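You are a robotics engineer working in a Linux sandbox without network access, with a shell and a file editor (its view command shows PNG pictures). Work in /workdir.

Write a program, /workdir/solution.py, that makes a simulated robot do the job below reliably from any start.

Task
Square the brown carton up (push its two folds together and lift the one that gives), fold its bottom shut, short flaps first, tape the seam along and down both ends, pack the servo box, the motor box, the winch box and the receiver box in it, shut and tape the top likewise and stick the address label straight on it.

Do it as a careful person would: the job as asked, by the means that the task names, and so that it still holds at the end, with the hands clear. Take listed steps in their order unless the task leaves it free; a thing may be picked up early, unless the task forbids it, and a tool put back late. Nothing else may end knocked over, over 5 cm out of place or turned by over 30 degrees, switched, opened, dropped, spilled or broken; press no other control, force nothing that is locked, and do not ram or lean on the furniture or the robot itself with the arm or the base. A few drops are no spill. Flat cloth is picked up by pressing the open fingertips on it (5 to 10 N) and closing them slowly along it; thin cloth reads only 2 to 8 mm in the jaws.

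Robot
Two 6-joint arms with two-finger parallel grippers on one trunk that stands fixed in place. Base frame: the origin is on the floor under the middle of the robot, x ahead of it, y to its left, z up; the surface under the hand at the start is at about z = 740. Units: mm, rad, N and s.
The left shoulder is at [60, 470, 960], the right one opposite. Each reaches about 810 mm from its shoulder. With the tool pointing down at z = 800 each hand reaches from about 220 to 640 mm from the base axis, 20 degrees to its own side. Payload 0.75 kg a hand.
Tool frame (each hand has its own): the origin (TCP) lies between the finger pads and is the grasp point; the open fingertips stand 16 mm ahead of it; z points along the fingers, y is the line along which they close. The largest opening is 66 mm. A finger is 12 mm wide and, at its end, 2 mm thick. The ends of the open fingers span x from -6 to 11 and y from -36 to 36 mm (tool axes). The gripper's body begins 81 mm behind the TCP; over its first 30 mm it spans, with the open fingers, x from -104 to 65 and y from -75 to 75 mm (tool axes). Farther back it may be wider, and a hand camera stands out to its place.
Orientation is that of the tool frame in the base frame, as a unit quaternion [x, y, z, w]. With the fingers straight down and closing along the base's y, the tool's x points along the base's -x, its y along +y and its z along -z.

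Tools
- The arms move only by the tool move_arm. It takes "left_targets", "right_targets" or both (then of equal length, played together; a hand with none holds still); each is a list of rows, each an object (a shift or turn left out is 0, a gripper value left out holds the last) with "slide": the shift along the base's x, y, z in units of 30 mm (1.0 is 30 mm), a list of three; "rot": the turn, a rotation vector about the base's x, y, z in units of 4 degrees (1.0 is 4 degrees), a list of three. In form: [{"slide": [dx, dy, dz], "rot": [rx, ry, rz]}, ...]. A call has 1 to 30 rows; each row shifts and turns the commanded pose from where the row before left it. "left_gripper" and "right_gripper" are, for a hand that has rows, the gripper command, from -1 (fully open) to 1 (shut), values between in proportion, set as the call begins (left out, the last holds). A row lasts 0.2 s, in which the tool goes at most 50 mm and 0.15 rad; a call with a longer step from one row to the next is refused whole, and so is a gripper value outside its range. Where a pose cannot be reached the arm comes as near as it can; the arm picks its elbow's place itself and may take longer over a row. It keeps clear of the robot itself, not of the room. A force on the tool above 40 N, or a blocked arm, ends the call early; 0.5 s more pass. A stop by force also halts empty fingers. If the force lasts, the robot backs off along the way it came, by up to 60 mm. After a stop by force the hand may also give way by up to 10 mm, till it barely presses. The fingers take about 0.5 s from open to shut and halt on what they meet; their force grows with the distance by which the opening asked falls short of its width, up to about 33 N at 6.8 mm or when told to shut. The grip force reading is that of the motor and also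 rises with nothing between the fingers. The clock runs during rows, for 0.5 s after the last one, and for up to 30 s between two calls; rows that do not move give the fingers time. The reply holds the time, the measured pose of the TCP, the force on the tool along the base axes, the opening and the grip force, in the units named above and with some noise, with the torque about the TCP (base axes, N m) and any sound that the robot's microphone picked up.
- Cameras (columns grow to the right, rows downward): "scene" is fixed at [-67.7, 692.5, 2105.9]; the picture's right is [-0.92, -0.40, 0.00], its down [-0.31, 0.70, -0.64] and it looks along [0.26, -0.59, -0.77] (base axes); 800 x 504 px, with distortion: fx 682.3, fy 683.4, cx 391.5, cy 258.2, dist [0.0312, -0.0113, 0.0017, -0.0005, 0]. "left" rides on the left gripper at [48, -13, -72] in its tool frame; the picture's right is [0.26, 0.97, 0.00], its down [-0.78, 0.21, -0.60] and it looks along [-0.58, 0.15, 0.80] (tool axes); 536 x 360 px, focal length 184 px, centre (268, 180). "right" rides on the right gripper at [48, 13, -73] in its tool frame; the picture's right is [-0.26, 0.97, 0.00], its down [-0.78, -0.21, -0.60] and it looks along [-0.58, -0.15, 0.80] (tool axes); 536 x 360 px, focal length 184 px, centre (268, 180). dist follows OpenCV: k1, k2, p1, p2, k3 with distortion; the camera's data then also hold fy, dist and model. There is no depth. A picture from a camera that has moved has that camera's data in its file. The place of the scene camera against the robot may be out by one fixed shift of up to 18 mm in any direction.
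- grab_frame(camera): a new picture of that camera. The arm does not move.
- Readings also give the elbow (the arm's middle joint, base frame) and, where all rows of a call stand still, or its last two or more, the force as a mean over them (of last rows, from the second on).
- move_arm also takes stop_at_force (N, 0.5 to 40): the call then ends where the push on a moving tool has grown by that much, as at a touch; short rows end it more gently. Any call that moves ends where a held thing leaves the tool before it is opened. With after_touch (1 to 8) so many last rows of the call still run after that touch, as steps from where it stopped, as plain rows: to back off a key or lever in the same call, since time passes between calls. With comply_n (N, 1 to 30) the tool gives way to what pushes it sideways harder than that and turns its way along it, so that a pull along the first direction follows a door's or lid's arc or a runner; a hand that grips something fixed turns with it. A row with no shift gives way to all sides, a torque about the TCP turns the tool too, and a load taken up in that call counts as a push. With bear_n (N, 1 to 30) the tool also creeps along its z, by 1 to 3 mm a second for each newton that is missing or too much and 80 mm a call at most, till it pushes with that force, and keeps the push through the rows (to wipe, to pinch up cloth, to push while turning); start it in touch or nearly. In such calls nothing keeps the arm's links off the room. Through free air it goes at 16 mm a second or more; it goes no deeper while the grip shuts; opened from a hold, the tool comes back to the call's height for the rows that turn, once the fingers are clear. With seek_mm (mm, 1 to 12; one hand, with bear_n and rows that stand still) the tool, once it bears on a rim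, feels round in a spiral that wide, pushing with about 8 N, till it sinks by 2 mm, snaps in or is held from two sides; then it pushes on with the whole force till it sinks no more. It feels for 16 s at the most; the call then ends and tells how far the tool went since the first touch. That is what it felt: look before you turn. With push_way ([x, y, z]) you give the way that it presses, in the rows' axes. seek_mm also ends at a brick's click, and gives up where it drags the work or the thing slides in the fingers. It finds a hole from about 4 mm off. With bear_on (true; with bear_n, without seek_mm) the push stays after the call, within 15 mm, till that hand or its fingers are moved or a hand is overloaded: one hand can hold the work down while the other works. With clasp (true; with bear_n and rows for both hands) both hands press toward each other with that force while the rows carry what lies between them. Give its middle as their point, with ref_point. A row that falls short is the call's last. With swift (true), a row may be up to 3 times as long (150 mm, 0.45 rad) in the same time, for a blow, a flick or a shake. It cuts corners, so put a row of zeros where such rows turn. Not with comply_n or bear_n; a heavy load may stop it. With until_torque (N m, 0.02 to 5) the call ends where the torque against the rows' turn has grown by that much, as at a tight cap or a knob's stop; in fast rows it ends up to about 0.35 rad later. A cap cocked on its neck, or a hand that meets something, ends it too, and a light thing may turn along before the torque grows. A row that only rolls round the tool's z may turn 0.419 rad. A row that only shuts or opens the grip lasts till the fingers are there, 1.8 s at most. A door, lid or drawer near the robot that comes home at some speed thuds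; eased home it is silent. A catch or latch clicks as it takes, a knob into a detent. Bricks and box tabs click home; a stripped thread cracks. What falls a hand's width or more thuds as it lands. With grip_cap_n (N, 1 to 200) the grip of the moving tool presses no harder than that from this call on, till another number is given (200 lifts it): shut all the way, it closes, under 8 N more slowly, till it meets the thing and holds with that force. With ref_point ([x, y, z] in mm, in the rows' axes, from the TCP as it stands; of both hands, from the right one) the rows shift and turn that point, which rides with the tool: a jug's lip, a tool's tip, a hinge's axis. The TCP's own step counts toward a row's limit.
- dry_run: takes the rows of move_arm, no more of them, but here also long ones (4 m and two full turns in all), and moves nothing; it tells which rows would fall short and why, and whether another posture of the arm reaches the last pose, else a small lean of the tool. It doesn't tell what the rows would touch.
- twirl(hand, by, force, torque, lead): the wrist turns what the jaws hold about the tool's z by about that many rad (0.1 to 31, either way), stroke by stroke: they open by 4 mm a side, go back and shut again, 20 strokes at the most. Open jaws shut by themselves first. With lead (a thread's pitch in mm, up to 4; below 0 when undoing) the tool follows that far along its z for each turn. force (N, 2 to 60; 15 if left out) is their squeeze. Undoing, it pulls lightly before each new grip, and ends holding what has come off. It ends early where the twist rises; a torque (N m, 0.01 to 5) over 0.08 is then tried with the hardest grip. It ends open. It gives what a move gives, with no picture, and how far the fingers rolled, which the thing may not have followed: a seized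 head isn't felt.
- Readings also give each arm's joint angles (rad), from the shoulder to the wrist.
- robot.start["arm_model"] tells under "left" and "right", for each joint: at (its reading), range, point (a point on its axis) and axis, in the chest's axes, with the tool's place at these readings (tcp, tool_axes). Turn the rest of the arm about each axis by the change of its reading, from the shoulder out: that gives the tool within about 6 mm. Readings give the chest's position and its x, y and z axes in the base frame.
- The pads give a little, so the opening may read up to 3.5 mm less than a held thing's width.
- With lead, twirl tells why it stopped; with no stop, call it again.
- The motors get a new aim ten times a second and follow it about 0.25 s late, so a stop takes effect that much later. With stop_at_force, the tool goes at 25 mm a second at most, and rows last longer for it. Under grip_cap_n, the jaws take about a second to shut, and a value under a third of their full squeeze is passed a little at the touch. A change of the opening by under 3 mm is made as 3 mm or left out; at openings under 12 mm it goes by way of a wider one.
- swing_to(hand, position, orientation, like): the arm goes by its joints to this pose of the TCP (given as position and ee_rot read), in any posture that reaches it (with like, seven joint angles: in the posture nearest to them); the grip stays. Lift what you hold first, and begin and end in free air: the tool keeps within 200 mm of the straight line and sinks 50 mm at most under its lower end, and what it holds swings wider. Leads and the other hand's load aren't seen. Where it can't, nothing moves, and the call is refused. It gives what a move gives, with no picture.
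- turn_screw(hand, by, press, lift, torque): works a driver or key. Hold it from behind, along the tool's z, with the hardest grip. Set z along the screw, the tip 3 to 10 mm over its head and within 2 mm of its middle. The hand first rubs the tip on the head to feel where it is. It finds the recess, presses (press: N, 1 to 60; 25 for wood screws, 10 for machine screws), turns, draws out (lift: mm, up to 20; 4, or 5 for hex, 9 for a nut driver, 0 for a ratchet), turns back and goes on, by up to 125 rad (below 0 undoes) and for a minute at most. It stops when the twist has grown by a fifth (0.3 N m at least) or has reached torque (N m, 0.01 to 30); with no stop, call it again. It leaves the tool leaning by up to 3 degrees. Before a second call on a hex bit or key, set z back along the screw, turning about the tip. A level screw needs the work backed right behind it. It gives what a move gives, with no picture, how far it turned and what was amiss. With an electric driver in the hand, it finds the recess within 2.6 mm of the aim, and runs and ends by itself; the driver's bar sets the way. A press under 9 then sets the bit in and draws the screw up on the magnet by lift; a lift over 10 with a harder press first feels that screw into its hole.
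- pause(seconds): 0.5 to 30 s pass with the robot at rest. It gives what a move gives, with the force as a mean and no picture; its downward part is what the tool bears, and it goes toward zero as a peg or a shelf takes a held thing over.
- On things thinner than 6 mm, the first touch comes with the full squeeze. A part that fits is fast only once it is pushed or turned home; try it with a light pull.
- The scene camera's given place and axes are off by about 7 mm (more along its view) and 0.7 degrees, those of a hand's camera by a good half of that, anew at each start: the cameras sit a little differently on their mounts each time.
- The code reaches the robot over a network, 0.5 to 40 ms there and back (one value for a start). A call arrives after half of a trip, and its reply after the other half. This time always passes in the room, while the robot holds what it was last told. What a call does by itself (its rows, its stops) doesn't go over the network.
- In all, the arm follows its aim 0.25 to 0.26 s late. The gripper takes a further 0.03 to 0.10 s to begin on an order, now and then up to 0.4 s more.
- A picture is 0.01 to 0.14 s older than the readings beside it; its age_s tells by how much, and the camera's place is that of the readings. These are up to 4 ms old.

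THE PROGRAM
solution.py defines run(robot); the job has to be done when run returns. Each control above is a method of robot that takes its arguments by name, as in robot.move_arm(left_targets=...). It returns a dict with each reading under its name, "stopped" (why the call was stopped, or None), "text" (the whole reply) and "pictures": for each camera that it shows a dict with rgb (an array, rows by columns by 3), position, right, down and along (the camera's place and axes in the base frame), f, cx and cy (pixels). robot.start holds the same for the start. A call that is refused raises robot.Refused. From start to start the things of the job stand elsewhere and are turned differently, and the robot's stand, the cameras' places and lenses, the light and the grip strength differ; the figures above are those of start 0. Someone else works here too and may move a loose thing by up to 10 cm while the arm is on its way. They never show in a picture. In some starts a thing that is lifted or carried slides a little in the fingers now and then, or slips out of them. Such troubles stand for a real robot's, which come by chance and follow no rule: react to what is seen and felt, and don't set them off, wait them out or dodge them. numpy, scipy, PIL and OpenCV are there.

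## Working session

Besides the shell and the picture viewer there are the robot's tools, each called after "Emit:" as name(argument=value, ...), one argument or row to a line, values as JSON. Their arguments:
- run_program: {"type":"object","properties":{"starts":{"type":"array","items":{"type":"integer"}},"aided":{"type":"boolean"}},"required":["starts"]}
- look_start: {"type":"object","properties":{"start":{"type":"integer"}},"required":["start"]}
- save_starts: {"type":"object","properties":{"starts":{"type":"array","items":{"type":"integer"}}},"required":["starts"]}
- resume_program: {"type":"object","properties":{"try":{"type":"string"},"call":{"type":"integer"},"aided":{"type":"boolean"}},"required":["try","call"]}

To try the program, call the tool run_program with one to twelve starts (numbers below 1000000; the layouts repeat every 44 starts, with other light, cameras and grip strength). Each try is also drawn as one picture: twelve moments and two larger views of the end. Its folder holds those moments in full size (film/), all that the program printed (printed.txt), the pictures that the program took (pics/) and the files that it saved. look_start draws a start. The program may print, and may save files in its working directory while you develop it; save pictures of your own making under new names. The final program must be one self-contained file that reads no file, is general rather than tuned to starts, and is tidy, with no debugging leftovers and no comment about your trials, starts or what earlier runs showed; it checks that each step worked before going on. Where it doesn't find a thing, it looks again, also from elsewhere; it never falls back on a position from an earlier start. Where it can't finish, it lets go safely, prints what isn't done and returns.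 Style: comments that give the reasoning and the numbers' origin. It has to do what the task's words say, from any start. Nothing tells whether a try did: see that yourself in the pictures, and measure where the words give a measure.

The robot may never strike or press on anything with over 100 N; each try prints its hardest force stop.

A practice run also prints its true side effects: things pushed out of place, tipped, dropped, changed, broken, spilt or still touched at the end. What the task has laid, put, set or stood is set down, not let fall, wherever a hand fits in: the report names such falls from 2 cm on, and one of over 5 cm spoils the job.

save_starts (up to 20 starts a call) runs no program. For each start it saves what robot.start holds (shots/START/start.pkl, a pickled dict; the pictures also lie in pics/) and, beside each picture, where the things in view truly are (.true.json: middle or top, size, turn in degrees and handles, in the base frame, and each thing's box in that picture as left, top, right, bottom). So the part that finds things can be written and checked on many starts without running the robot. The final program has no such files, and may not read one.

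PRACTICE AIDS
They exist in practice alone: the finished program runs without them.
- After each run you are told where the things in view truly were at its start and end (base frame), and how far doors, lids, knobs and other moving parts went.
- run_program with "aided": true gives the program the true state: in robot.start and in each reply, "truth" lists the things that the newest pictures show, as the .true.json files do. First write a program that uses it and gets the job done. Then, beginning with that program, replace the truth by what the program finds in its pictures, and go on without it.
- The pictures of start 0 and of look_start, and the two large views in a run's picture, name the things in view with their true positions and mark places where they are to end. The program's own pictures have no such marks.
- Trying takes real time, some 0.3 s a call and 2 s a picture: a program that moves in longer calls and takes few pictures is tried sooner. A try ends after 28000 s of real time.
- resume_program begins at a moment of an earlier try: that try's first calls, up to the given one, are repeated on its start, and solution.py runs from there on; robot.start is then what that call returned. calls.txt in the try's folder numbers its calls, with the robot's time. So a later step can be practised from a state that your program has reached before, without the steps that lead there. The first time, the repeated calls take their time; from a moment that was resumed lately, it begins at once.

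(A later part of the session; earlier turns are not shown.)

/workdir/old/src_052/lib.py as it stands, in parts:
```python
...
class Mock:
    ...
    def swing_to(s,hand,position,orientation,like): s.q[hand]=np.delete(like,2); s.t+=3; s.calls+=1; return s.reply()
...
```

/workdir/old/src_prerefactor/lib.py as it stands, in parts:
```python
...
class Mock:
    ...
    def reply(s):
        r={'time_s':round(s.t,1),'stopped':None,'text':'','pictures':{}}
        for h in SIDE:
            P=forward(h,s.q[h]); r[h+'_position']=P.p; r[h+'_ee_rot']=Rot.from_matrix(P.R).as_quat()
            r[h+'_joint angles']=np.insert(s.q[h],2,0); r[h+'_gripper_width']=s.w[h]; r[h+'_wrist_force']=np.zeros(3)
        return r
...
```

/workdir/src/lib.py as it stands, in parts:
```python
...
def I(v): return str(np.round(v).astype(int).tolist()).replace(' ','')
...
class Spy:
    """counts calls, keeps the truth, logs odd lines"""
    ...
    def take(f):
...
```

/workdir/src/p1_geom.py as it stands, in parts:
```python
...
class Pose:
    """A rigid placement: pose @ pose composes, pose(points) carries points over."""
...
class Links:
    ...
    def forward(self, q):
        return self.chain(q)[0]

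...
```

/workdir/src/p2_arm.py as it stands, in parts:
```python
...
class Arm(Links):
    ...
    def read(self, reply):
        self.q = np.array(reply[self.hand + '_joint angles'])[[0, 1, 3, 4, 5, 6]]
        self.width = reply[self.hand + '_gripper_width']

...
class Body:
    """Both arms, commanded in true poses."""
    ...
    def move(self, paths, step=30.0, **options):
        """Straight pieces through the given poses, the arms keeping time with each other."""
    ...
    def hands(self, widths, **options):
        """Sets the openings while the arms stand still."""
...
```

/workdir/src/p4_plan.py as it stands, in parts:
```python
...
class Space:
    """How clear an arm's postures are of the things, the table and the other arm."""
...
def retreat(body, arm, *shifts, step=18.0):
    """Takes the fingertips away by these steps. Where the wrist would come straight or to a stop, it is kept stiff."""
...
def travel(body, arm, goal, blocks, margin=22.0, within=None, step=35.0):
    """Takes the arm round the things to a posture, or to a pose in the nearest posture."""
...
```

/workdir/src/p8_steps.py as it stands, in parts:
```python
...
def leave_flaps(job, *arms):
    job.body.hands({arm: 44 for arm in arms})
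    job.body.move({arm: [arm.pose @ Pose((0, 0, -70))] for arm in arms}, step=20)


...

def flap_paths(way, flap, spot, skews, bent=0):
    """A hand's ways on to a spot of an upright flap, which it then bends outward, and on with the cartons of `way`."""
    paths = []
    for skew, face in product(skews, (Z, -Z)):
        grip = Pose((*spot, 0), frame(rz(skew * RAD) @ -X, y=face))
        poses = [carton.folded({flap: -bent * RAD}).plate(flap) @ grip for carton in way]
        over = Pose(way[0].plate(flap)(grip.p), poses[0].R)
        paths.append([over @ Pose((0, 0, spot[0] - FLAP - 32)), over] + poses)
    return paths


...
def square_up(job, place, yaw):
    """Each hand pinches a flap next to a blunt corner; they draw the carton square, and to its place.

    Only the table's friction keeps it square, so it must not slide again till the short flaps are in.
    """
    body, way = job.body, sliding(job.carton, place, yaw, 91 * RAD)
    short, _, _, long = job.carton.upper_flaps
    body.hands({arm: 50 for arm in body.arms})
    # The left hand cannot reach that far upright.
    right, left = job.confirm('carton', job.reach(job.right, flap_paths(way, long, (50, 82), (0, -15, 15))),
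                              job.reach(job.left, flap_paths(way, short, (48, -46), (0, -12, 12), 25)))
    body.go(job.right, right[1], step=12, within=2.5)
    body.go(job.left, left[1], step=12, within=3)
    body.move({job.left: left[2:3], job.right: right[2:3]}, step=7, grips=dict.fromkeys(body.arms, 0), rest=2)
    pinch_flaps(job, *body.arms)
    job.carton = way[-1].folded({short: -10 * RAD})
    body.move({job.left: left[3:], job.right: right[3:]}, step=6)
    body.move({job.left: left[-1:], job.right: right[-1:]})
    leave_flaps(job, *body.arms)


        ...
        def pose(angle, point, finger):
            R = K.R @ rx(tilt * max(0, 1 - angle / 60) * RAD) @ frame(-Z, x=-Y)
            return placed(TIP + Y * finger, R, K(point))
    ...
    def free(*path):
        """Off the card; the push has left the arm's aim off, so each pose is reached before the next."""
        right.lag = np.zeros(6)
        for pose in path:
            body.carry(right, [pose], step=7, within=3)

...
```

```bash
cd /workdir && cat src/p6_things.py src/lib.py
```

```text
# ---------------------------------------------------------------- the things' shapes

def drum(middle, radius, low, high, paint):
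    ring = [(middle[0] + radius * np.cos(a), middle[1] + radius * np.sin(a)) for a in np.arange(20) * np.pi / 10]
    return Solid([(x, y, z) for x, y in ring for z in (low, high)], paint)


def centred(size, paint):
    return cuboid(-np.array(size) / 2, np.array(size) / 2, paint)


def finger(side, width):
    """The front 46 mm of a finger, a wedge with a knife edge, as its pictures show it."""
    corners = [(x, 0, 16) for x in (-2.4, 8)] + [(x, y, -30) for x in (-18, 16.7) for y in (4.2, 21.9)]
    return (np.array(corners) + Y * width / 2) * (1, side, 1)


# Sizes as measured on pictures. The goods, in the order of the task, lie with their long side along y.
GOODS = {'servo box': 'blue', 'motor box': 'red', 'winch box': 'green', 'receiver box': 'yellow'}
SIZES = {'servo box': (48, 66, 32), 'motor box': (44, 68, 40), 'winch box': (46, 64, 36), 'receiver box': (44, 60, 24),
         'board': (190, 200, 9), 'label': (114, 76, 0.5)}
SHAPES = {name: [centred(SIZES[name], paint)] for name, paint in {**GOODS, 'board': 'wood', 'label': 'white'}.items()}
# The feeder, in the frame of the label that lies on it.
SHAPES['feeder'] = SHAPES['label'] + [cuboid((-33, -60, -75), (85, 60, -1), 'dark')]
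# The tape gun lying on its side: origin in its middle, x toward the roller, z up.
SHAPES['tape gun'] = [drum((40, 7.5), 55, -24, 24, 'orange'), drum((40, 7.5), 36, -25, 26, 'red'),
                      cuboid((-154, -29, -15), (-22, -8, 15), 'red')]
ON_TABLE = vec(1, 1, 0, 0, 0, 0.5)      # a spread for what can only slide and turn


class CartonThing(Thing):
    """The carton with its shear and its flaps' angles as further unknowns."""

    FLAPS = list(product(WALLS, ('top', 'bottom')))
    PLATES = [cuboid((0, -length / 2, -CARD / 2), (height, length / 2, CARD / 2), 'card')
              for _, length, height in Carton(Pose()).plates().values()]

    def __init__(self, carton, spread=(0,) * 6, shear=0, flaps=None):
        super().__init__(self.PLATES, Pose(carton.middle), [*spread, shear] + [(flaps or {}).get(f, 0) for f in self.FLAPS])
        self.first = Carton(self.guess.inv() @ carton.pose, carton.shear, carton.folds)

    @property
    def carton(self):
        first = self.first
        folds = {flap: first.folds.get(flap, 0) + x * RAD for flap, x in zip(self.FLAPS, self.x[7:])}
        return Carton(self.pose @ first.pose, first.shear + self.x[6] * RAD, folds)

    def poses(self):
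        return [pose for pose, _, _ in self.carton.plates().values()]


# ---------------------------------------------------------------- the cameras

def nominal_mount(hand):
    s = SIDE[hand]
    return Pose((48.3, -12.75 * s, -72.6), frame((-0.577, 0.153 * s, 0.802), x=(0.256 * s, 0.967, 0)))


def table_grey(pictures):
    """The table's colour in a camera: of all that is neither dark nor glaring, it is the bluest wide patch."""
    rgb = np.concatenate([cv2.blur(p['rgb'], (5, 5))[::4, ::4].reshape(-1, 3) for p in pictures]).astype(float) + 1
    light = rgb.mean(1)
    rgb = rgb[(light > 0.5 * np.percentile(light, 80)) & (rgb.max(1) < 240)]
    blueness = rgb[:, 2] / rgb[:, 0]
    low, high = np.percentile(blueness, (80, 95))
    return np.median(rgb[(blueness >= low) & (blueness <= high)], axis=0)


class Eyes:
    """The three cameras, with the errors of their places, of their lenses and of the joints' readings."""

    def __init__(self, body):
        self.body = body
        self.grey = {}
        self.slack = 0      # by how many mm the scene camera may yield to the hands' cameras
        self.joints = {hand: Unknown([1.6] * 6 + [3.5, 3.5, 2, 0.25, 0.25, 0]) for hand in SIDE}      # see Arm.correct
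        # Shift and turn of each camera, and per cent of its focal length.
        self.errors = {name: Unknown([3] * 3 + [0.3] * 3 + [1.5]) for name in SIDE}
        self.errors['scene'] = Unknown([12] * 3 + [0.6] * 3 + [1])

    def error(self, name):
        x = self.errors[name].x
        return nudge(x) @ Pose(R=np.diag([1 + x[6] / 100] * 2 + [1]))

    def shoot(self, name):
        """A picture, with the arms as they stood."""
        return name, self.body.robot.grab_frame(camera=name)['pictures'][name], [arm.bare() for arm in self.body.arms]

    def view(self, name, picture, arms):
        if name == 'scene':
            given = Pose(picture['position'], np.column_stack([picture[k] for k in ('right', 'down', 'along')]))
            stray = Unknown([self.slack] * 3 + [0] * 3)
            view = View(picture, self.grey[name], lambda: given @ nudge(stray.x) @ self.error(name), [stray, self.errors[name]])
        else:
            own, errors, mount = next(arm for arm in arms if arm.hand == name), self.joints[name], nominal_mount(name)
            stray = Unknown([0.8] * 3 + [0.13] * 3)      # what play and sag leave over
            view = View(picture, self.grey[name], lambda: own.correct(errors.x).pose @ nudge(stray.x) @ mount @ self.error(name),
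                        [stray, errors, self.errors[name]])
        for arm in arms:
            balls = arm.correct(self.joints[arm.hand].x).balls()
            own_hand = len(hand_balls(0)) * (arm.hand == name)
            view.hide_balls(balls[own_hand:])
            for side in (1, -1) if own_hand else ():
                root = [(x, side * (arm.width / 2 + y), z) for x, y, z in
                        ((19, 42, -42), (-26, 6, -62), (-26, 45, -62), (15, 6, -66), (19, 45, -62))]
                view.blank(view.clear, arm.pose(np.vstack([finger(side, arm.width), root])), view.camera(), 4)
        return view

    def own_fingers(self, hand, pictures):
        """A view and a thing that tie a camera to its open fingers, which alone stay dark in all its pictures.

        They are put high up, out of the way of all else.
        """
        aloft = Pose((0, 5000 * SIDE[hand], 5000))
        fingers = Thing([Solid(finger(side, OPEN), 'dark') for side in (1, -1)], aloft)
        for solid in fingers.solids:
            solid.edges = solid.edges[solid.edges[..., 2].max(1) > 0]
        picture = dict(pictures[0], rgb=np.percentile([p['rgb'] for p in pictures], 75, axis=0))
        return View(picture, self.grey[hand], lambda: aloft @ nominal_mount(hand) @ self.error(hand), [self.errors[hand]]), fingers


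# Postures that look at the table from many sides, picked so that together they tell each joint's error.
SURVEY = {'left': [(0.2, 0.8, 1.0, 1.1, 1.5, 2.3), (0.5, 0.7, 1.1, 0.6, 1.6, 0.4), (1.5, 0.6, 1.2, -0.7, 1.1, 1.6),
                   (1.3, 0.2, 2.1, -1.3, 0.7, -1.2), (0.7, 0.0, 2.2, 1.6, 0.6, 0.3), (0.3, 0.5, 1.4, 0.6, 1.2, -2.0)],
          'right': [(0.0, -0.1, 2.4, 1.1, 1.1, 0.3), (1.6, -0.3, 2.7, -1.2, 1.1, 0.3), (1.2, 0.8, 0.9, -0.7, 1.6, -0.6),
                    (1.5, 0.9, 1.0, -1.0, 1.9, -2.0), (0.3, 0.7, 1.0, 0.3, 1.7, -2.5), (0.3, 0.6, 1.2, 0.1, 1.6, -1.5),
                    (0.5, 0.3, 1.8, -0.6, 1.7, 0.2), (-0.2, -0.5, 2.7, 0.9, 0.7, -2.0)]}
PARKED = {'left': vec(-0.5, -0.5, 2.1, 0, 1.2, 0), 'right': vec(-0.2, -0.5, 2.1, 0, 1.2, 0)}
# Before anything is found: the height of the things on the table, the leaflet behind them and the wall on the right.
UNSEEN_ROOM = [span(Pose(), (150, -900, 600), (1000, 900, 830)), span(Pose(), (-400, -1200, 400), (1200, -680, 2000)),
               span(Pose((610, 0, TABLE), ry(25 * RAD)), (0, -600, 0), (300, 200, 320))]


def survey(body, eyes):
    shots = []
    body.hands({arm: OPEN for arm in body.arms})
    for arm in body.arms:
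        travel(body, arm, PARKED[arm.hand], UNSEEN_ROOM, margin=45, step=45)
    for arm in body.arms:
        shots.append(eyes.shoot('scene'))
        for q in SURVEY[arm.hand]:
            travel(body, arm, vec(*q), UNSEEN_ROOM, margin=45, step=45)
            shots.append(eyes.shoot(arm.hand))
        shots.append(eyes.shoot('scene'))
        travel(body, arm, PARKED[arm.hand], UNSEEN_ROOM, margin=45, step=45)
    return shots + [eyes.shoot('right')]


def calibrate(eyes, shots):
    """Finds the things in the survey's pictures, and with them the errors of the joints and cameras."""
    pictures = {name: [picture for camera, picture, _ in shots if camera == name] for name in eyes.errors}
    eyes.grey = {name: table_grey(pictures[name]) for name in pictures}
    near, fingers = map(list, zip(*[eyes.own_fingers(hand, pictures[hand]) for hand in SIDE]))
    fit(near, fingers, fingers, (12, 6, 3, 1.5))
    views = [eyes.view(*shot) for shot in shots]
    # The flat carton is wide enough to be found while the cameras are still centimetres off.
    carton = CartonThing(Carton(Pose((430, -150, TABLE)), 3 * RAD), 25 * ON_TABLE, shear=1)
    things = search(views, [], carton, patch(160, 200, 20), np.arange(-24, 25, 8) * RAD)[:1]
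    fit(views + near, things + fingers, things + fingers, (20, 14, 8, 4))
    views = [eyes.view(*shot) for shot in shots]
    fixed, names = [view.frozen() for view in views], ['carton']

    def add(name, place, shifts, turns):
        candidates = search(fixed, things, Thing(SHAPES[name], Pose(place), 15 * ON_TABLE), shifts, np.array(turns) * RAD)
        things.append(likeliest(fixed, things, candidates[:5], (6, 3), 0.75)[1])
        names.append(name)
        return things[-1].pose.p

    board = add('board', (390, 130, TABLE + 4.5), patch(160, 220, 14), range(-30, 31, 10))
    for name in GOODS:
        add(name, board + Z * (4.5 + SIZES[name][2] / 2), patch(120, 120, 8), range(-75, 91, 15))
    add('feeder', vec(board[0] + 185, board[1] - 20, TABLE + 75), patch(80, 120, 10), range(-30, 31, 10))
    add('tape gun', vec(500, -550, TABLE + 29), patch(220, 200, 14), range(-50, 61, 10))
    matches = fit(views + near, things + fingers, things + fingers, (5, 3, 2, 1.2))
    if matches[0].part < 0.8:
        raise Trouble('the flat carton does not show clearly enough to set the cameras by')
    for unknown in (*eyes.joints.values(), *eyes.errors.values()):
        unknown.spread[:] = 0
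    eyes.slack = 2
    return dict(zip(names, things)), dict(zip(names, matches))
# development loader and harness: all parts in one namespace
import glob as _g, os as _o, pickle, time, sys, re as _re, copy as _copy, traceback
SRC=_o.environ.get('SRC','/workdir/src')
for _f in sorted(_g.glob(SRC+'/p[0-9]*.py')):
    exec(compile(open(_f).read(), _f, 'exec'), globals())
np.set_printoptions(precision=1, suppress=True, linewidth=170)
def I(v): return str(np.round(v).astype(int).tolist()).replace(' ','')
def load(f): return pickle.load(open(f,'rb'))
def loads(f):
    with open(f,'rb') as h:
        while True:
            try: yield pickle.load(h)
            except EOFError: return
_print=print
TR={}; FRESH={}; LOG=[None]
def log(*a):
    if LOG[0]: print(*a,file=LOG[0],flush=True)
    else: print(*a,flush=True)
class Spy:
    """counts calls, keeps the truth, logs odd lines"""
    def __init__(s,robot,n=0): s.r=robot; s.n=n; s.start=robot.start; s.Refused=robot.Refused; s.t=0; s.see(robot.start)
    def see(s,r):
        new={t['name']:t for t in r.get('truth',[])}; FRESH.update(new); TR.update(new); s.t=r.get('time_s',s.t)
    def __getattr__(s,k):
        def f(**a):
            s.n+=1; s.args=a
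            if k!='grab_frame' and s.looked: FRESH.clear()
            s.looked=k=='grab_frame'; r=getattr(s.r,k)(**a); s.see(r)
            if k!='grab_frame':
                for l in r.get('text','').split('\n'):
                    if l.startswith('stopped'): l=l[:95]+' L%s R%s'%(I(r['left_wrist_force']),I(r['right_wrist_force']))
                    if l.strip() and not l.startswith(('left','right','chest','time_s','stops so far')): log(f'   >>{s.n}',l[:200])
            else:
                for p in r['pictures'].values(): p['call']=s.n
            return r
        return f
    looked=False
TNAME={'board':'goods board','feeder':'address label','label':'address label','tape gun':'red tape gun'}
def tfit(T):
    W={n.split()[2]:t for n,t in T.items() if n.endswith('wall')}
    th=[t['now'] if w!='back' else 180-t['now'] for w,t in W.items()]
    if not th: return None
    th=th[0]*RAD
    folds={(w,e):TR.get(f'brown carton {w} {e} flap',{'now':0})['now']*RAD for w in WALLS for e in ('top','bottom')}
    pl=Carton(Pose(),th,folds).plates(); A=[];B=[]
    for n,t in T.items():
        k=n.split()[2:]
        if n=='brown carton': key='front'
        elif n.endswith('wall'): key=k[0]
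        elif n.endswith('flap'): key=(k[0],k[1])
        else: continue
        p,l,h=pl[key]; A.append(p([h/2,0,0])); B.append(t['centre'])
    A=np.array(A);B=np.array(B,float)
    if th<10*RAD and 'brown carton' in TR: return Carton(tpose(TR['brown carton'],740),th,folds)
    if len(A)<4: return None
    R=Rot.align_vectors(B-B.mean(0),A-A.mean(0))[0].as_matrix()
    return Carton(Pose(B.mean(0)-R@A.mean(0),R),th,folds)
def tpose(t,z=None):
    c=np.array(t['centre'],float)
    if z is not None: c[2]=z
    return Pose(c,rz((t['yaw']+90*('gun' not in t['name']))*RAD))
def cs(c): return f"{(c.up or 'l')[0]}{I(c.middle)} y{c.yaw/RAD:.0f} W{c.shear/RAD:.0f} "+' '.join(f'{k[0][0]}{k[1][0]}{v/RAD:.0f}' for k,v in c.folds.items() if abs(v)>4*RAD and not(c.up and k[1]!=c.up and v>1.3))
def state(job,name):
    if name=='carton':
        c=job.carton; t=tfit(FRESH); s=cs(c)
        if t:
            s+=f' | err{I(c.middle-t.middle-job.gauge)} y{-c.swing_to(t.yaw)/RAD:.0f} W{(c.shear-t.shear)/RAD:.0f} '+' '.join(f'{k[0][0]}{k[1][0]}={v/RAD:.0f}' for k,v in t.folds.items() if abs(v-c.folds.get(k,0))>7*RAD and f'brown carton {k[0]} {k[1]} flap' in FRESH)
            if t.up!=c.up or max(np.abs(t.pose.R[2]))<.998: s+=' TILT'+str(t.pose.R[2].round(2))
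        return s
    p=job.pose(name); s=f'{I(p.p)} y{p.yaw/RAD:.0f}'; t=FRESH.get(TNAME.get(name,name))
    if name in job.held: h=job.held[name][1]; s+=f' held{I(h.p)}'+(I(turn_of(h.R@GUN_GRIP.R)/RAD) if 'gun' in name else '')
    if t: s+=f" | err{I(p.p-t['centre']-job.gauge)} y{((p.yaw-tpose(t).yaw)/RAD+90)%180-90:.0f}"
    return s
def unlean(R):
    z=R[:,2]; az=np.arctan2(z[1],z[0])/RAD; t=np.arccos(np.clip(-z[2],-1,1))/RAD; M=lean(az,t,0).T@R
    return round(az),round(t),round(np.arctan2(M[1,0],M[0,0])/RAD)
def frozen(job):
    b=job.body; r,rep=b.robot,b.reply; b.robot=b.reply=None; d=pickle.dumps(job); b.robot,b.reply=r,rep; return d
REC=[None]; PEEK=set(); PEEK_CAMS=['scene']
def record(*a):
    if REC[0]: pickle.dump(a,REC[0]); REC[0].flush()
def wrap(owner,name,make):
    if owner: setattr(owner,name,make(getattr(owner,name)))
    else: globals()[name]=make(globals()[name])
Job.gauge=np.zeros(3)
def instrument():
    def view(f):
        def g(eyes,name,pic,arms):
            v=f(eyes,name,pic,arms); v.call=pic.get('call'); v.name=name
            record('shot',v.call,name,dict(pic,rgb=cv2.imencode('.png',pic['rgb'])[1]),arms,dict(FRESH)); return v
        return g
    wrap(Eyes,'view',view)
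    def seeing(tag):
        def make(f):
            def g(job,name,views,*a):
                record(tag,job.body.robot.n,name,[v.call for v in views],a,frozen(job),dict(FRESH)); t=time.process_time(); m=f(job,name,views,*a)
                log(f"  {job.body.robot.n} {tag} {name.split()[-1 if 'gun' in name else 0]} {''.join(v.name[0] for v in views)} {m.shown:.0f}/{m.part*100:.0f}%/{m.doubt:.1f}{'' if m.sure else '!'}",state(job,name),*[f'{time.process_time()-t:.0f}s']*(tag=='hunt')); return m
            return g
        return make
    wrap(Job,'track',seeing('track')); wrap(Job,'hunt',seeing('hunt'))
    def enter(f):
        def g(job,p):
            if p.room<6 or min(map(p.arm.slack,p.path))<15: log('    ',p.arm.hand,'room',round(p.room),unlean(p.path[0].R),'slack',round(min(map(p.arm.slack,p.path))),'q5',round(p.posture[4],1))
            return f(job,p)
        return g
    wrap(Job,'enter',enter)
    def take(f):
        def g(b,reply):
            pre=[(a.q.copy(),a.lag.copy()) for a in b.arms] if hasattr(b.left,'q') else None; f(b,reply); r=b.robot
            if pre and hasattr(r,'args'):
                record('call',r.n,r.args,{k:v for k,v in reply.items() if k not in('pictures','truth')},{a.hand:(*p,a.q.copy(),a.goal,a.pose,a.follow(a.goal,a.joints)-a.offset) for a,p in zip(b.arms,pre)},[(x.name,x.lineno) for x in traceback.extract_stack() if 'p8_' in x.filename])
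                if PEEK and any(x.name in PEEK for x in traceback.extract_stack()):
                    n=r.n; FRESH.clear()
                    for c in PEEK_CAMS: b.job.eyes.view(*b.job.eyes.shoot(c))
                    t=tfit(FRESH)
                    if t: log(f'     peek {n}',cs(t),'TILT'+str(t.pose.R[2].round(2)) if max(np.abs(t.pose.R[2]))<.999 else '')
        return g
    wrap(Body,'take',take)
    def step(n):
        def make(f):
            def g(job,*a):
                r=job.body.robot; log(f'{r.n} t{r.t:.0f} {n}',*[x if isinstance(x,(str,int)) else I(x) if isinstance(x,np.ndarray) else '' for x in a]); record('ck',r.n,n,frozen(job),dict(TR))
                try: return f(job,*a)
                except Trouble as e:
                    if not hasattr(e,'told'): e.told=1; log(f'  !!{r.n} {n}:',repr(e),'line',[x.lineno for x in traceback.extract_tb(e.__traceback__) if 'p8_' in x.filename])
                    raise
            return g
        return make
    for n in 'crack_carton open_carton tip_up square_up shift_carton fold_shorts fold_first_long fold_second_long hold_seam take_gun run_tape put_back tape_holds slide_shut lay_down pack_box take_label stick_label'.split(): wrap(None,n,step(n))
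def rundir(run): return (_g.glob(f'/workdir/runs/{run}')+_g.glob(f'/workdir/runs/{run.replace("/","_start")}')+_g.glob(f'/workdir/runs/{run}_*'))[0]
class Rec:
    '''a run's records, for work offline'''
    def __init__(s,run):
        s.all=list(loads(rundir(run)+'/rec.pkl')); s.shots={r[1]:r for r in s.all if r[0]=='shot'}; s.seen=[r for r in s.all if r[0] in('track','hunt')]
    def shot(s,n):
        _,_,name,pic,arms,_=s.shots[n]; return name,dict(pic,rgb=cv2.imdecode(pic['rgb'],1)),arms
    def at(s,n,k=0):
        '''job, name, views of the k-th track/hunt record at call n'''
        r=[r for r in s.seen if r[1]==n][k]; job=pickle.loads(r[5]); FRESH.clear(); FRESH.update(r[6])
        for m,x in s.shots.items():
            if m<=n: TR.update(x[5])
        return job,r[2],s.views(job,r[3])
    def views(s,job,calls):
        vs=[job.eyes.view(*s.shot(c)) for c in calls]
        for v,c in zip(vs,calls): v.call=c; v.name=s.shots[c][2]
        return vs
def restore(robot,run,n):
    ck=[r for r in loads(rundir(run)+'/rec.pkl') if r[0]=='ck' and r[1]==n][0]
    job=pickle.loads(ck[3]); TR.update(ck[4]); job.body.robot=Spy(robot,n); return job
def drive(robot,first=0,last=99,resume=None,before=None):
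    globals()['print']=lambda *a,**k:_print(*a,**{'file':LOG[0],**k})
    LOG[0]=open('log.txt','w'); REC[0]=open('rec.pkl','wb'); instrument(); t0=time.time()
    try:
        if resume: job=restore(robot,*resume)
        else:
            job=Job(Spy(robot)); job.begin(); t=TR.get('brown carton')
            if t: job.gauge=(job.carton.pose.p-t['centre'])*(1,1,0)
            log('gauge',I(job.gauge),*[n.split()[0][:2]+state(job,n).replace(' ','') for n in job.places])
        job.body.job=job
        if before: before(job)
        for k,(what,nxt) in list(enumerate(STAGES))[first:last]:
            record('ck',job.body.robot.n,what,frozen(job),dict(TR)); log(f'== {job.body.robot.n} stage {k} {what}'); pursue(job,nxt)
        park(job); end='DONE'
    except Exception as e:
        end='FAILED '+repr(e)[:80]; log(traceback.format_exc(limit=-4) if not isinstance(e,Trouble) else '')
    log(end,f'{(time.time()-t0)/60:.0f} min cpu {time.process_time():.0f}'); _print(end)
exec(compile(open('/workdir/src/dv.py').read(),'dv','exec'),globals())
```

```bash
cd /workdir && cat mock.py mk.sh lg.py vw.py; ls runs | tail -20
```

```text
# kinematic dry run of the whole job: perfect tracking, no physics, no pictures
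import sys,json,os; sys.path.insert(0,'/workdir/src'); import lib; from lib import *
class Mock:
    class Refused(Exception): pass
    def __init__(s):
        s.q={h:PARKED[h].copy() for h in SIDE}; s.L={h:Links(h) for h in SIDE}; LEAD[:]=0; s.w={'left':66.,'right':66.}; s.t=0; s.n=0; s.start=s.reply()
    def reply(s):
        r={'time_s':s.t,'stopped':None,'text':''}
        for h in SIDE: r[h+'_joint angles']=np.insert(s.q[h],2,0); r[h+'_gripper_width']=s.w[h]
        return r
    def move_arm(s,**k):
        s.n+=1
        for h,L in s.L.items():
            P=L.forward(s.q[h]); bad=0
            for row in k.get(h+'_targets') or []:
                P=Pose(P.p+30*np.array(row.get('slide',[0,0,0])),turn(4*RAD*np.array(row.get('rot',[0,0,0]),float))@P.R); s.q[h]=L.follow(P,s.q[h])
                if (joint_room(s.q[h])<0 or L.slack(P)<0) and not bad: bad=1; log('  MOCK: out of reach',h,P.p,s.q[h].round(2))
            if h+'_gripper' in k:
                w=(1-k[h+'_gripper'])*33; st=[f.name for f in traceback.extract_stack()]
                s.w[h]=2.2 if 'pinch_flaps' in st or 'tip_up' in st and w==0 else 21 if 'take_gun' in st and w==0 else w+6 if 'carry_box' in st else w
        d=apart(*[a.balls(s.q[a.hand]) for a in s.job.body.arms])
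        if d<12: log('  MOCK: arms',round(d),'apart at',s.n)
        s.t+=.5+.2*max(len(k.get(h+'_targets') or []) for h in SIDE)
        return s.reply()
def truth(i):
    T={}
    for c in ['scene','left','right']:
        for t in json.load(open(f'/workdir/shots/{i}/pics/000_{c}.true.json'))['things']: T[t['name']]=t
    return T
def layjob(i):
    rng=np.random.default_rng(i); job=Job(Mock()); job.body.robot.job=job; T=truth(i) if i<20 else {}
    cx,cy=np.subtract(T['address label']['centre'][:2],(124,230)) if T else (rng.uniform(395,506),rng.uniform(-234,-32))
    u=lambda a,b=None:np.r_[rng.uniform(-a,a,2),0]; yaw=lambda a:rz(rng.uniform(-a,a)*RAD)
    B=Pose(vec(cx-61,cy+245,744.5)+u(8),yaw(4)); P={'board':B,'feeder':Pose((cx+124,cy+230,815),yaw(3)),'tape gun':Pose(vec(cx+40,cy-415,769)+u(40)*(1.5,.3,0),rz(10*RAD)@yaw(16))}
    for n,(x,y) in zip(GOODS,((-47,50),(-47,-50),(47,50),(47,-50))): P[n]=B@Pose((x,y,4.5+SIZES[n][2]/2),yaw(6))
    for n in P:
        if TNAME.get(n,n) in T: P[n]=tpose(T[TNAME.get(n,n)])
    C=tpose(T['brown carton'],740) if 'brown carton' in T else Pose(vec(cx,cy,740)+u(30),yaw(9))
    job.carton=job.last_seen=Carton(C,3*RAD); job.places=P; job.home=dict(P); job.set_walls(); return job
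Job.find=lambda *a:None; Job.track=lambda *a:Match(99,1,1,99); Job.glance=lambda *a:[]; Eyes.shoot=lambda *a:(0,0,0); Eyes.view=lambda *a:None
def play(i,first=0,last=99):
    job=layjob(i); t0=time.time()
    try:
        for what,nxt in STAGES[first:last]: pursue(job,nxt)
        park(job); log(i,'DONE',job.body.robot.n,'calls',round(job.body.robot.t),'s; cpu',round(time.time()-t0))
    except Trouble as e: log(i,'FAILED',what,e)
if __name__=='__main__':
    tr=Job.track; instrument(); Job.track=tr; Eyes.view=lambda *a:None; lib.frozen=lambda j:0
    import lib as _l; _l.tape_holds=(lambda f:lambda j:f(j) or True)(_l.tape_holds)
    lo,hi=map(int,os.environ.get('ST','0,99').split(','))
    for i in sys.argv[1:]: play(int(i),lo,hi)
# mk.sh first,last starts... : the mock on two cores, only what is odd
st=$1; shift; f(){ ST=$st python mock.py "$@" 2>&1 | awk '/^[0-9]+ t[0-9]+ /{step=$3; next} /^ *[0-9]+ (track|hunt)|^Once/{next} {gsub(/  +/," "); sub(/!![0-9]+ [a-z_]+:/,"!!"); l=(/DONE|FAILED/ ? $0 : "   " step ":" $0); if(l!=p) print l; p=l}'; }
h=$(($#/2)); f "${@:1:h}" > /tmp/a & f "${@:h+1}" > /tmp/b; wait; cat /tmp/a /tmp/b | cut -c1-130
# lg.py run [from [to]] [-a]: the log without the uneventful lines
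import sys,re,glob
a=[x for x in sys.argv[1:] if x!='-a']; every='-a' in sys.argv
lo,hi=(list(map(int,a[1:]))+[0,10**6][len(a)-1:])[:2]
for f in sorted(glob.glob('/workdir/runs/'+(a[0].replace('/','_start') if '/' in a[0] else a[0]+'_*')+'/log.txt')):
    out=[]; n=0; last=None; print('#####',f.split('/')[-2])
    for l in open(f):
        l=l.rstrip(); m=re.match(r'[ =>!]*(\d+)',l); n=int(m[1]) if m else n
        if not lo<=n<=hi or not l: continue
        if l.startswith('gauge'):
            e=[abs(int(v)) for x in re.findall(r'err\[(.*?)\]',l) for v in x.split(',')]; out.append(l[:16]+' maxerr %d'%max(e or [0])); continue
        if re.match(r' +\d+ (track|hunt)',l):
            e=re.search(r'err\[(.*?)\] y(\S+)(?: W(\S+))?(.*)',l)
            big=e and (max(abs(int(v)) for v in e[1].split(','))>4 or abs(float(e[2]))>2 or abs(float(e[3] or 0))>3 or 'TILT' in e[4] or re.search(r'[fb][tb]=',e[4]))
            key=(l.split()[2],re.sub(r'\d+s$','',l.split('|')[-1]))
            if not every and (not(big or '!' in l or ' hunt ' in l) or key==last): continue
            last=key; l=' '+re.sub(r' +',' ',l.replace('track ','').replace('carton ','').replace('-0 ','0 ').replace('TILT','T')).strip()
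        elif re.match(r'\d+ t\d+ ',l):
            l=re.sub(r' t\d+ ',' ',l).strip()
            if out and re.match(r'\d+ [a-z_]+',out[-1]) and len(out[-1])<150: out[-1]+='; '+l; continue
        elif l.startswith('=='): l=' '.join(l.split()[:4])
        elif 'heard' in l:
            l=l.strip().replace('heard: ','').replace(', ','').replace('rip','r')
            if out and out[-1].startswith('>>') and 'stopped' not in out[-1]: out[-1]+=' '+l[2:]; continue
        elif 'stopped' in l: l=re.sub(r'; the comm.*?( L\[|$)',r'\1',l.strip())
        out.append(l[:170])
    print('\n'.join(out))
# vw.py run:call[:k] ... [raw] : the views of a track record with the fitted model
import sys; sys.path.insert(0,'src'); from lib import *
ims=[]; raw='raw' in sys.argv; cams=[a[1:] for a in sys.argv if a[0]=='+']
for a in [a for a in sys.argv[1:] if ':' in a]:
    run,n,*k=a.split(':'); R=Rec(run); job,name,views=R.at(int(n),int(k[0]) if k else 0)
    m=job.track(name,views,8,True); thing=job.guess(name,8); things=job.things(name)+[thing]
    for v in views:
        if cams and v.name[0] not in cams[0]: continue
        if raw:
            im=R.shot(v.call)[1]['rgb'][:,:,::-1].copy()
            if v.name=='scene':
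                c=v.pixels(job.pose(name).p).astype(int); x=int(np.clip(c[0]-134,0,532)); y=int(np.clip(c[1]-90,0,324)); im=cv2.resize(im[y:y+180,x:x+268],None,fx=2,fy=2,interpolation=cv2.INTER_CUBIC)
            cv2.putText(im,f'{run} {v.call} {v.name}',(4,14),0,.5,(0,255,255)); ims.append(im)
        else: ims.append(draw(v,things,[thing],2 if v.name=='scene' else 1,crop=(536,360),tag=f'{run} {v.call} {v.name} {m.part:.2f}'))
sheet(ims,3 if len(ims)!=4 else 2)
089_start0
089_start10
089_start11
089_start18
089_start19
089_start2
089_start3
089_start4
089_start6
089_start7
089_start8
089_start9
090_start0
090_start1
090_start5
090_start9
091_start0
091_start1
091_start5
091_start9
```

```bash
cd /workdir && python - <<'E'
import re
p='src/p8_steps.py'; s=open(p).read()
s=s.replace('''    job.body.hands({arm: 44 for arm in arms})
    job.body.move({arm: [arm.pose @ Pose((0, 0, -70))] for arm in arms}, step=20)
''','''    job.body.hands({arm: 50 for arm in arms})
    for arm in arms:
        retreat(job.body, arm, -70 * arm.pose.R[:, 2])
''')
s=s.replace('''def flap_paths(way, flap, spot, skews, bent=0):
    """A hand's ways on to a spot of an upright flap, which it then bends outward, and on with the cartons of `way`."""
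    paths = []
    for skew, face in product(skews, (Z, -Z)):
''','''def flap_paths(way, flap, spot, skews, bends=(0,)):
    """A hand's ways on to a spot of an upright flap, which it then bends outward, and on with the cartons of `way`."""
    paths = []
    for bent, skew, face in product(bends, skews, (Z, -Z)):
''')
s=s.replace('''    body.hands({arm: 50 for arm in body.arms})
    # The left hand cannot''','''    body.hands({job.left: OPEN, job.right: 50})
    # The left hand cannot''')
s=s.replace("(0, -12, 12), 25)))","(0, -12, 12), (22, 33, 44))))")
open(p,'w').write(s)
p='mock.py'; s=open(p).read()
s=s.replace("'tip_up' in st and w==0","('tip_up' in st or 'square_up' in st) and w==0")
open(p,'w').write(s)
E
bash mk.sh 0,2 0 1 3 5 6 7 9 10 11 17
```

```text
   fold_shorts: left room 6 (-63, 55, -90) slack 24 q5 0.5
   run_tape: MOCK: out of reach right [ 607.7 -739.5 962.8] [-0.5 0.4 1.7 -1.7 0. 3.2]
0 DONE 133 calls 308 s; cpu 2
   put_back: MOCK: out of reach right [ 230.6 -371.6 1392.3] [-1.3 -0.9 1.6 1.7 -4.4 -0.4]
   put_back: MOCK: out of reach right [ 556. -504.3 949.5] [-0.1 0.1 2.1 -0.1 0. 3.6]
1 DONE 127 calls 311 s; cpu 3
   run_tape: MOCK: out of reach right [ 574.4 -489.6 911.4] [-0. 0.3 2. -3.1 0. 1.6]
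3 DONE 128 calls 316 s; cpu 3
5 DONE 127 calls 301 s; cpu 3
6 DONE 127 calls 307 s; cpu 3
   put_back: MOCK: out of reach right [ 642.8 -460.6 974.1] [ 0. 0.3 1.8 -0.6 0. 3.2]
7 DONE 127 calls 313 s; cpu 3
   put_back: MOCK: out of reach right [ 648. -471.6 977.1] [-0. 0.3 1.8 3.3 0. 1.8]
9 DONE 125 calls 296 s; cpu 2
10 DONE 126 calls 298 s; cpu 3
   tip_up: right room 15 (22, 64, -82) slack 11 q5 0.7
   put_back: MOCK: out of reach right [ 615.8 -491.3 914.7] [-0. 0.4 1.9 0.4 0. -5.4]
11 DONE 127 calls 308 s; cpu 3
   open_carton: right room 3 (63, 25, 55) slack 206 q5 0.8
   fold_first_long: left room 15 (-98, 45, 90) slack 14 q5 1.2
   run_tape: MOCK: out of reach right [ 669.3 -679.6 956.6] [-0.3 0.5 1.5 -3.2 -0. 2.6]
17 DONE 127 calls 311 s; cpu 2
```

```bash
cd /workdir && python lg.py 091/0 | head -70; grep -rn "swing_to(" old --include=*.py | grep -v "def \|carton\.\|self\.\|c\.swing" | head; grep -l "swing_to" runs/*/calls.txt | head
```

```text
##### 091_start0
gauge [1,1,0] bo maxerr 3
== 39 stage 0
41 crack_carton 21 0
     left room 5 (-65, 18, -150) slack 25 q5 1.0
>>64 stopped in row 3 (left hand): the force on the tool passed its limit at 40 N (the readings are  L[-5,19,1] R[-3,-1,3]
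69 crack_carton 24 0
>>91 stopped in row 2 (left hand): the force on the tool passed its limit at 40 N (the readings are  L[5,-14,3] R[-4,-2,4]
 96 slr 250/67%/2.4 l[333,-324,766] y-3 W16 fb7 lt-5 lb-10 bt5 bb7 | err[2,-14,12] y-4 W8 lb=0
 96 hunt slr 246/71%/1.5 l[332,-324,766] y-2 W17 fb14 lt-8 lb-14 bt5 bb6 rb6 | err[1,-14,12] y-3 W8 fb=0 lt=0 lb=0 3s
 96 slr 250/70%/1.9 l[331,-324,766] y-2 W17 fb16 lt-10 lb-14 bt5 bb7 rb9 | err[1,-13,12] y-3 W8 fb=0 lt=0 lb=0 rb=0
96 open_carton
     left room 2 (-77, 30, 120) slack 64 q5 0.6
     left room 3 (-103, 30, 180) slack 52 q5 0.8
 134 slr 278/89%/1.9 l[340,-299,824] y2 W76 rt6 | err[-2,-5,-2] y2 W-0
134 tip_up bottom [343,-295]
 140 slr 221/89%/1.9 l[341,-299,824] y2 W74 fb18 rt5 | err[0,1,-2] y0 W-1 fb=0
 153 sr 203/91%/3.0 b[344,-298,876] y10 W71 lb-6 rb4 | err[-18,-7,-7] y3 W3 T[-1. -0. 0.2]
153 square_up
== 180 stage 1
183 shift_carton [343,-275]
 201 slr 390/85%/3.3 b[331,-263,876] y46 W89 | err[2,-5,-1] y0 W5
201 fold_shorts; 219 fold_first_long
>>235 stopped in row 8 (left hand): the force on the tool passed its limit at 40 N (the readings are  L[0,5,-2] R[1,1,3]
 241 slr 387/48%/2.0! b[323,-257,876] y46 W88 lb99 bb90 rb100 | err[-2,3,-1] y-5 W0 lb=64 bb=-12 rb=62
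 241 hunt slr 329/16%/2.9! b[323,-257,876] y46 W88 lb99 bb90 rb100 | err[-2,3,-1] y-5 W0 lb=64 bb=-12 rb=62 4s
 244 slrr 590/50%/1.5! b[323,-257,876] y46 W88 lb99 bb90 rb100 | err[-3,3,-1] y-5 W0 lb=64 bb=-12 rb=62
 244 hunt slrr 514/73%/1.0 b[326,-259,876] y52 W87 lb122 bb-14 rb62 | err[-1,0,-1] y0 W0 lb=64 5s
248 shift_carton [343,-275]; 264 fold_shorts
     left room 6 (-63, 55, -90) slack 24 q5 0.5
289 fold_first_long
 310 slr 379/50%/2.0! b[343,-270,876] y52 W88 lb95 bb90 rt-8 rb101 | err[5,9,-1] y0 W0 lb=64 bb=-17 rb=63
 310 hunt slr 395/43%/1.6! b[343,-270,876] y52 W88 lb95 bb90 rt-8 rb101 | err[5,9,-1] y0 W0 lb=64 bb=-17 rb=63 4s
 313 slrr 570/51%/1.4! b[343,-270,876] y52 W88 lb95 bb90 rt-8 rb101 | err[5,9,-1] y0 W0 lb=64 bb=-17 rb=63
 313 hunt slrr 549/68%/0.9 b[339,-279,876] y51 W88 lb94 bt-6 bb-19 rt-8 rb62 | err[0,1,-1] y0 W0 lb=64 5s
 317 slr 407/58%/1.9 b[356,-248,876] y50 W92 lb58 bt-6 bb-15 rt-8 rb62 | err[-10,-10,-1] y-4 W6 bb=-2
 317 hunt slr 381/93%/0.9 b[362,-240,876] y55 W87 lb57 bb-5 rt-8 rb62 | err[-4,-2,-1] y1 W1 0s
317 shift_carton [343,-275]; 335 fold_shorts
     left room 4 (-63, 55, -90) slack 28 q5 0.5
>>343 stopped in row 6 (left hand): the arm was blocked L[-4,-2,-4] R[4,1,-3]
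  !!343 fold_shorts: Trouble('the left arm met something on its way') line [275]
 346 slr 298/5%/4.8! b[343,-273,876] y52 W87 lb57 bb-7 rt-8 rb62 | err[67,86,-105] y-75 W2 T[-0.2 0.9 -0.3]
 346 hunt slr 246/13%/5.4! b[343,-273,876] y52 W87 lb57 bb-7 rt-8 rb62 | err[67,86,-105] y-75 W2 T[-0.2 0.9 -0.3] 2s
 348 slrr 441/4%/4.1! b[343,-273,876] y52 W87 lb57 bb-7 rt-8 rb62 | err[108,118,-123] y-47 W-3 bt=16 bb=-18 T[-0.2 0.9 -0.3]
 348 hunt slrr 379/17%/6.5! b[343,-273,876] y52 W87 lb57 bb-7 rt-8 rb62 | err[108,118,-123] y-47 W-3 bt=16 bb=-18 T[-0.2 0.9 -0.3] 2s
>>349 stopped in row 14 (left hand): the held thing left the tool L[-1,5,-2] R[3,1,1]
 349 slrr 441/4%/4.1! b[343,-273,876] y52 W87 lb57 bb-7 rt-8 rb62 | err[101,110,-118] y-15 W-2 bb=0 T[-0.1 0.9 -0.5]
 349 hunt slrr 379/17%/6.6! b[343,-273,876] y52 W87 lb57 bb-7 rt-8 rb62 | err[101,110,-118] y-15 W-2 bb=0 T[-0.1 0.9 -0.5] 2s
 351 slrrr 620/4%/3.7! b[343,-273,876] y52 W87 lb57 bb-7 rt-8 rb62 | err[-2,105,-2] y-64 W0 bt=6 T[0. 1. 0.2]
 351 hunt slrrr 558/14%/2.5! b[343,-273,876] y52 W87 lb57 bb-7 rt-8 rb62 | err[-2,105,-2] y-64 W0 bt=6 T[0. 1. 0.2] 3s
 351 slrrr 617/4%/3.8! b[343,-273,876] y52 W87 lb57 bb-7 rt-8 rb62 | err[-2,105,-2] y-64 W0 bt=6 T[0. 1. 0.2]
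 351 hunt slrrr 559/14%/2.5! b[343,-273,876] y52 W87 lb57 bb-7 rt-8 rb62 | err[-2,105,-2] y-64 W0 bt=6 T[0. 1. 0.2] 3s
 353 slrrrr 791/3%/3.3! b[343,-273,876] y52 W87 lb57 bb-7 rt-8 rb62 | err[-7,101,12] y-50 W0 bt=6 T[-0. 1. 0.1]
 353 hunt slrrrr 742/10%/2.9! b[343,-273,876] y52 W87 lb57 bb-7 rt-8 rb62 | err[-7,101,12] y-50 W0 bt=6 T[-0. 1. 0.1] 3s
 358 slrrrrl 973/4%/2.7! b[343,-273,876] y52 W87 lb57 bb-7 rt-8 rb62 | err[-7,101,12] y-50 W0 bt=6 T[-0. 1. 0.1]
 358 hunt slrrrrl 790/10%/2.4! b[343,-273,876] y52 W87 lb57 bb-7 rt-8 rb62 | err[-7,101,12] y-50 W0 bt=6 T[-0. 1. 0.1] 3s
FAILED Trouble('the carton is not to be seen') 8 min cpu 66
old/src_052/dev.py:54:        s.r=s.rb.swing_to(**a); s.n+=1; s.cmd[h]=(np.array(p,float),R); s.say(h,'swing')
runs/004_start18/calls.txt
runs/005_start18/calls.txt
runs/006_start1/calls.txt
runs/006_start5/calls.txt
```

```bash
cd /workdir && for r in 004_start18 005_start18 006_start1; do grep "swing_to" runs/$r/calls.txt | head -3 | cut -c1-250; grep -i "swing\|refus" runs/$r/printed.txt | head -5 | cut -c1-250; done; sed -n 45,56p old/src_052/dev.py | cut -c1-260; sed -n '338,345p' runs/091_start0/calls.txt | cut -c1-200
```

```text
2 3.7 s swing_to
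4 4.8 s swing_to
6 5.8 s swing_to
[2] t=3.7 swing right p=[ 684.6 -215.5  962.5] err=[ -4.1   0.2 -13.3] [-0.9  1.6  0.4] F=[-22.1, -5.2, -1.7] w=66.0 
[4] t=4.8 swing right p=[ 758.4 -306.6  927.1] err=[ -4.4   0.5 -14.5] [-0.6  1.7  0. ] F=[-22.8, -2.8, 0.3] w=66.0 
[6] t=5.8 swing right p=[ 729.7 -308.7  842.4] err=[-0.9 -1.  -6. ] [ 0.3  1.  -0.4] F=[7.4, 0.5, 2.4] w=66.0 
[8] t=6.9 swing right p=[ 733.9 -149.1  924.2] err=[ -2.7  -2.  -23.7] [-1.2  2.4  0.4] F=[-16.8, -6.5, 0.0] w=66.0 
[11] t=11.9 swing right p=[ 518.5 -547.9  886.5] err=[-4.1  3.2 -6.1] [0.4 1.  0.5] F=[-10.0, 4.6, 1.0] w=66.0 
3 7.1 s swing_to
[3] t=7.1 swing left p=[ 324.2  144.7 1038. ] err=[-3.5  2.  -6.3] [ 1.2  0.8 -0.2] F=[-9.0, 4.4, -1.4] w=66.0 
1 2.8 s swing_to
2 4.5 s swing_to
4 7.2 s swing_to
            for h in paths: s.cmd[h]=s.pose(h)
        return s.r
    def go(s,h,p=None,R=None,g=None,**kw):
        if g is not None: kw[h[0]+'g']=g
        return s.move(**{h:[(p,R)]},**kw)
    def swing(s,h,p,R,like=None):
        if like is None: like=ik(h,p,R,s.q(h))
        a=dict(hand=h,position=[float(x) for x in p],orientation=[float(x) for x in Rot.from_matrix(R).as_quat()])
        if like is not None: a['like']=[float(x) for x in np.insert(like,2,0)]
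        s.r=s.rb.swing_to(**a); s.n+=1; s.cmd[h]=(np.array(p,float),R); s.say(h,'swing')
    def shot(s,c,name=None):
        r=s.rb.grab_frame(camera=c); s.n+=1
338 465.2 s move_arm
339 465.9 s move_arm
340 466.6 s move_arm
341 467.3 s move_arm
342 472.8 s move_arm
343 474.6 s move_arm
344 474.6 s grab_frame
345 474.6 s grab_frame
```

```bash
cd /workdir && cat > solution.py <<'E'
import sys; sys.path.insert(0,'/workdir/src')
from lib import *
def run(robot):
    body=Body(Spy(robot)); rng=np.random.default_rng(3)
    for arm in body.arms: travel(body,arm,PARKED[arm.hand],UNSEEN_ROOM,margin=45,step=45)
    for arm in body.arms:
        sp=Space(body,arm,UNSEEN_ROOM); n=0
        while n<7:
            q=vec(rng.uniform(0,1.4),rng.uniform(-.5,.7),rng.uniform(.8,2.2),rng.uniform(-2.8,2.8),.35*np.sign(arm.q[4]),rng.uniform(-2.8,2.8)); q2=q*vec(1,1,1,1,-1,1)
            if not sp.free(q,q2,lambda q:60): continue
            n+=1; travel(body,arm,q,UNSEEN_ROOM,margin=45,step=45); t=body.reply['time_s']; a=arm.q.copy(); b=a*vec(1,1,1,1,-1,1); P=arm.told.forward(b)
            try: body.take(body.robot.swing_to(hand=arm.hand,position=P.p.tolist(),orientation=Rot.from_matrix(P.R).as_quat().tolist(),like=np.insert(b,2,0).tolist()))
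            except robot.Refused as e: print('refused',e)
            arm.lag=np.zeros(6); print(arm.hand,I(a/RAD),'err',((arm.q-b)/RAD).round(1),round(body.reply['time_s']-t,1),body.reply['stopped'])
        travel(body,arm,PARKED[arm.hand]*vec(1,1,1,1,np.sign(arm.q[4]),1),UNSEEN_ROOM,margin=45,step=45)
    print(body.reply['text'][-300:])
E
```

```text
(no output)
```

Emit:
run_program(
  starts=[1],
  aided=true,
)

```text
start 1: the program ran to its end; ended at 95 s after 32 calls; force stops 0; side effects: none; picture: runs/092_start1/film.png
truly, at the start (base frame, mm): brown carton middle [395.0, -148.0, 742.0], turned -90.0 degrees; servo box middle [289.0, 159.0, 765.0], turned -96.0 degrees; brown carton inside top [350.0, -148.0, 828.0], turned -90.0 degrees; motor box middle [279.0, 59.0, 769.0], turned -96.0 degrees; winch box middle [382.0, 149.0, 767.0], turned -96.0 degrees; receiver box middle [372.0, 50.0, 761.0], turned -96.0 degrees; address label middle [519.0, 82.0, 815.0], turned -90.0 degrees; goods board middle [331.0, 104.0, 744.0], turned -96.0 degrees; brown carton back wall middle [395.0, -318.0, 752.0], turned to 178.0 degrees (shut 90.0, open 0.0); brown carton back bottom flap middle [301.0, -318.0, 752.0], turned to 0.0 degrees (shut 90.0, open 0.0); brown carton left wall middle [395.0, -113.0, 749.0], turned to 2.0 degrees (shut 90.0, open 0.0); brown carton front bottom flap middle [301.0, -148.0, 742.0], turned to 0.0 degrees (shut 90.0, open 0.0); brown carton left bottom flap middle [305.0, -113.0, 749.0], turned to 0.0 degrees (shut 90.0, open 0.0); brown carton right wall middle [395.0, -353.0, 745.0], turned to 2.0 degrees (shut 90.0, open 0.0); brown carton right bottom flap middle [305.0, -353.0, 745.0],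 turned to -0.0 degrees (shut 90.0, open 0.0); brown carton back top flap middle [489.0, -318.0, 752.0], turned to 0.0 degrees (shut 90.0, open 0.0)
truly, at the end (base frame, mm): brown carton middle [395.0, -148.0, 742.0], turned -90.0 degrees; servo box middle [289.0, 159.0, 765.0], turned -96.0 degrees; brown carton inside top [350.0, -148.0, 828.0], turned -90.0 degrees; motor box middle [279.0, 59.0, 769.0], turned -96.0 degrees; winch box middle [382.0, 149.0, 767.0], turned -96.0 degrees; receiver box middle [372.0, 50.0, 761.0], turned -96.0 degrees; address label middle [519.0, 82.0, 815.0], turned -90.0 degrees
truly, parts that move: brown carton back wall turns from 90 (shut) to 0 (open) degrees: 178 at the start, 178 to 178 on the way, 178 at the end; brown carton back bottom flap turns from 90 (shut) to 0 (open) degrees: 0 at the start, 0 to 0 on the way, 0 at the end; brown carton left wall turns from 90 (shut) to 0 (open) degrees: 2 at the start, 2 to 2 on the way, 2 at the end; brown carton front bottom flap turns from 90 (shut) to 0 (open) degrees: 0 at the start, 0 to 0 on the way, 0 at the end; brown carton left bottom flap turns from 90 (shut) to 0 (open) degrees: 0 at the start, 0 to 0 on the way, 0 at the end; brown carton right wall turns from 90 (shut) to 0 (open) degrees: 2 at the start, 2 to 2 on the way, 2 at the end; brown carton right bottom flap turns from 90 (shut) to 0 (open) degrees: -0 at the start, -0 to -0 on the way, -0 at the end; brown carton back top flap turns from 90 (shut) to 0 (open) degrees: 0 at the start, 0 to 0 on the way, 0 at the end
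left [7,-12,110,27,22,-130] err [ 0.   0.2 -0.1 -0.3  0.8  0.1] 1.6 None
left [35,6,59,77,-21,-127] err [ 0.   0.4 -0.2 -0.8 -0.1  0.4] 1.5 None
left [31,8,81,26,21,78] err [ 0.   0.4  0.2 -0.4  0.7  0.5] 1.5 None
left [76,-9,98,65,-18,-69] err [ 0.1  0.2  0.1  0.1 -0.3 -0.2] 1.5 None
left [0,39,71,-61,20,127] err [ 0.   0.6 -0.2 -1.   0.7  1. ] 1.5 None
left [46,5,106,-153,-23,72] err [ 0.   0.3  0.  -0.3 -1.1 -0.1] 1.6 None
left [30,-22,97,131,17,-87] err [-0.1  0.1  0.   0.3  0.4 -0.3] 1.4 None
right [50,-7,104,70,21,-90] err [0.1 0.3 0.  0.1 0.1 0. ] 1.5 None
right [67,17,101,104,-20,-25] err [ 0.1  0.4  0.  -0.2 -0.2  0. ] 1.5 None
right [61,33,54,112,20,-34] err [ 0.   0.7  0.1 -0.3  0.1  0.6] 1.5 None
right [38,-18,101,-70,-20,123] err [-0.2  0.1  0.2  0.5 -0.4 -0.3] 1.5 None
right [22,11,77,36,21,-97] err [-0.1  0.4  0.   0.3  0.8 -0.3] 1.6 None
right [17,29,61,147,-21,23] err [ 0.   0.5  0.1  0.4 -0.7 -0.3] 1.5 None
right [32,-22,58,-81,22,103] err [ 0.2  0.   0.1 -0.6  0.5  0.5] 1.6 None
5.9
right_gripper_force: 0.1
right_joint angles: [-0.209, -0.504, 0.0, 2.093, -0.033, -1.176, 0.044]
right_elbow: [-31.1, -451.0, 1251.1]
right joints allow a turn about the tool's z of: [2.967, -2.967]
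chest position: [0.1, 0.0, 960.0]
chest axes: [[1.0, 0.0, 0.0], [0.0, 1.0, 0.0], [0.0, 0.0, 1.0]]
```

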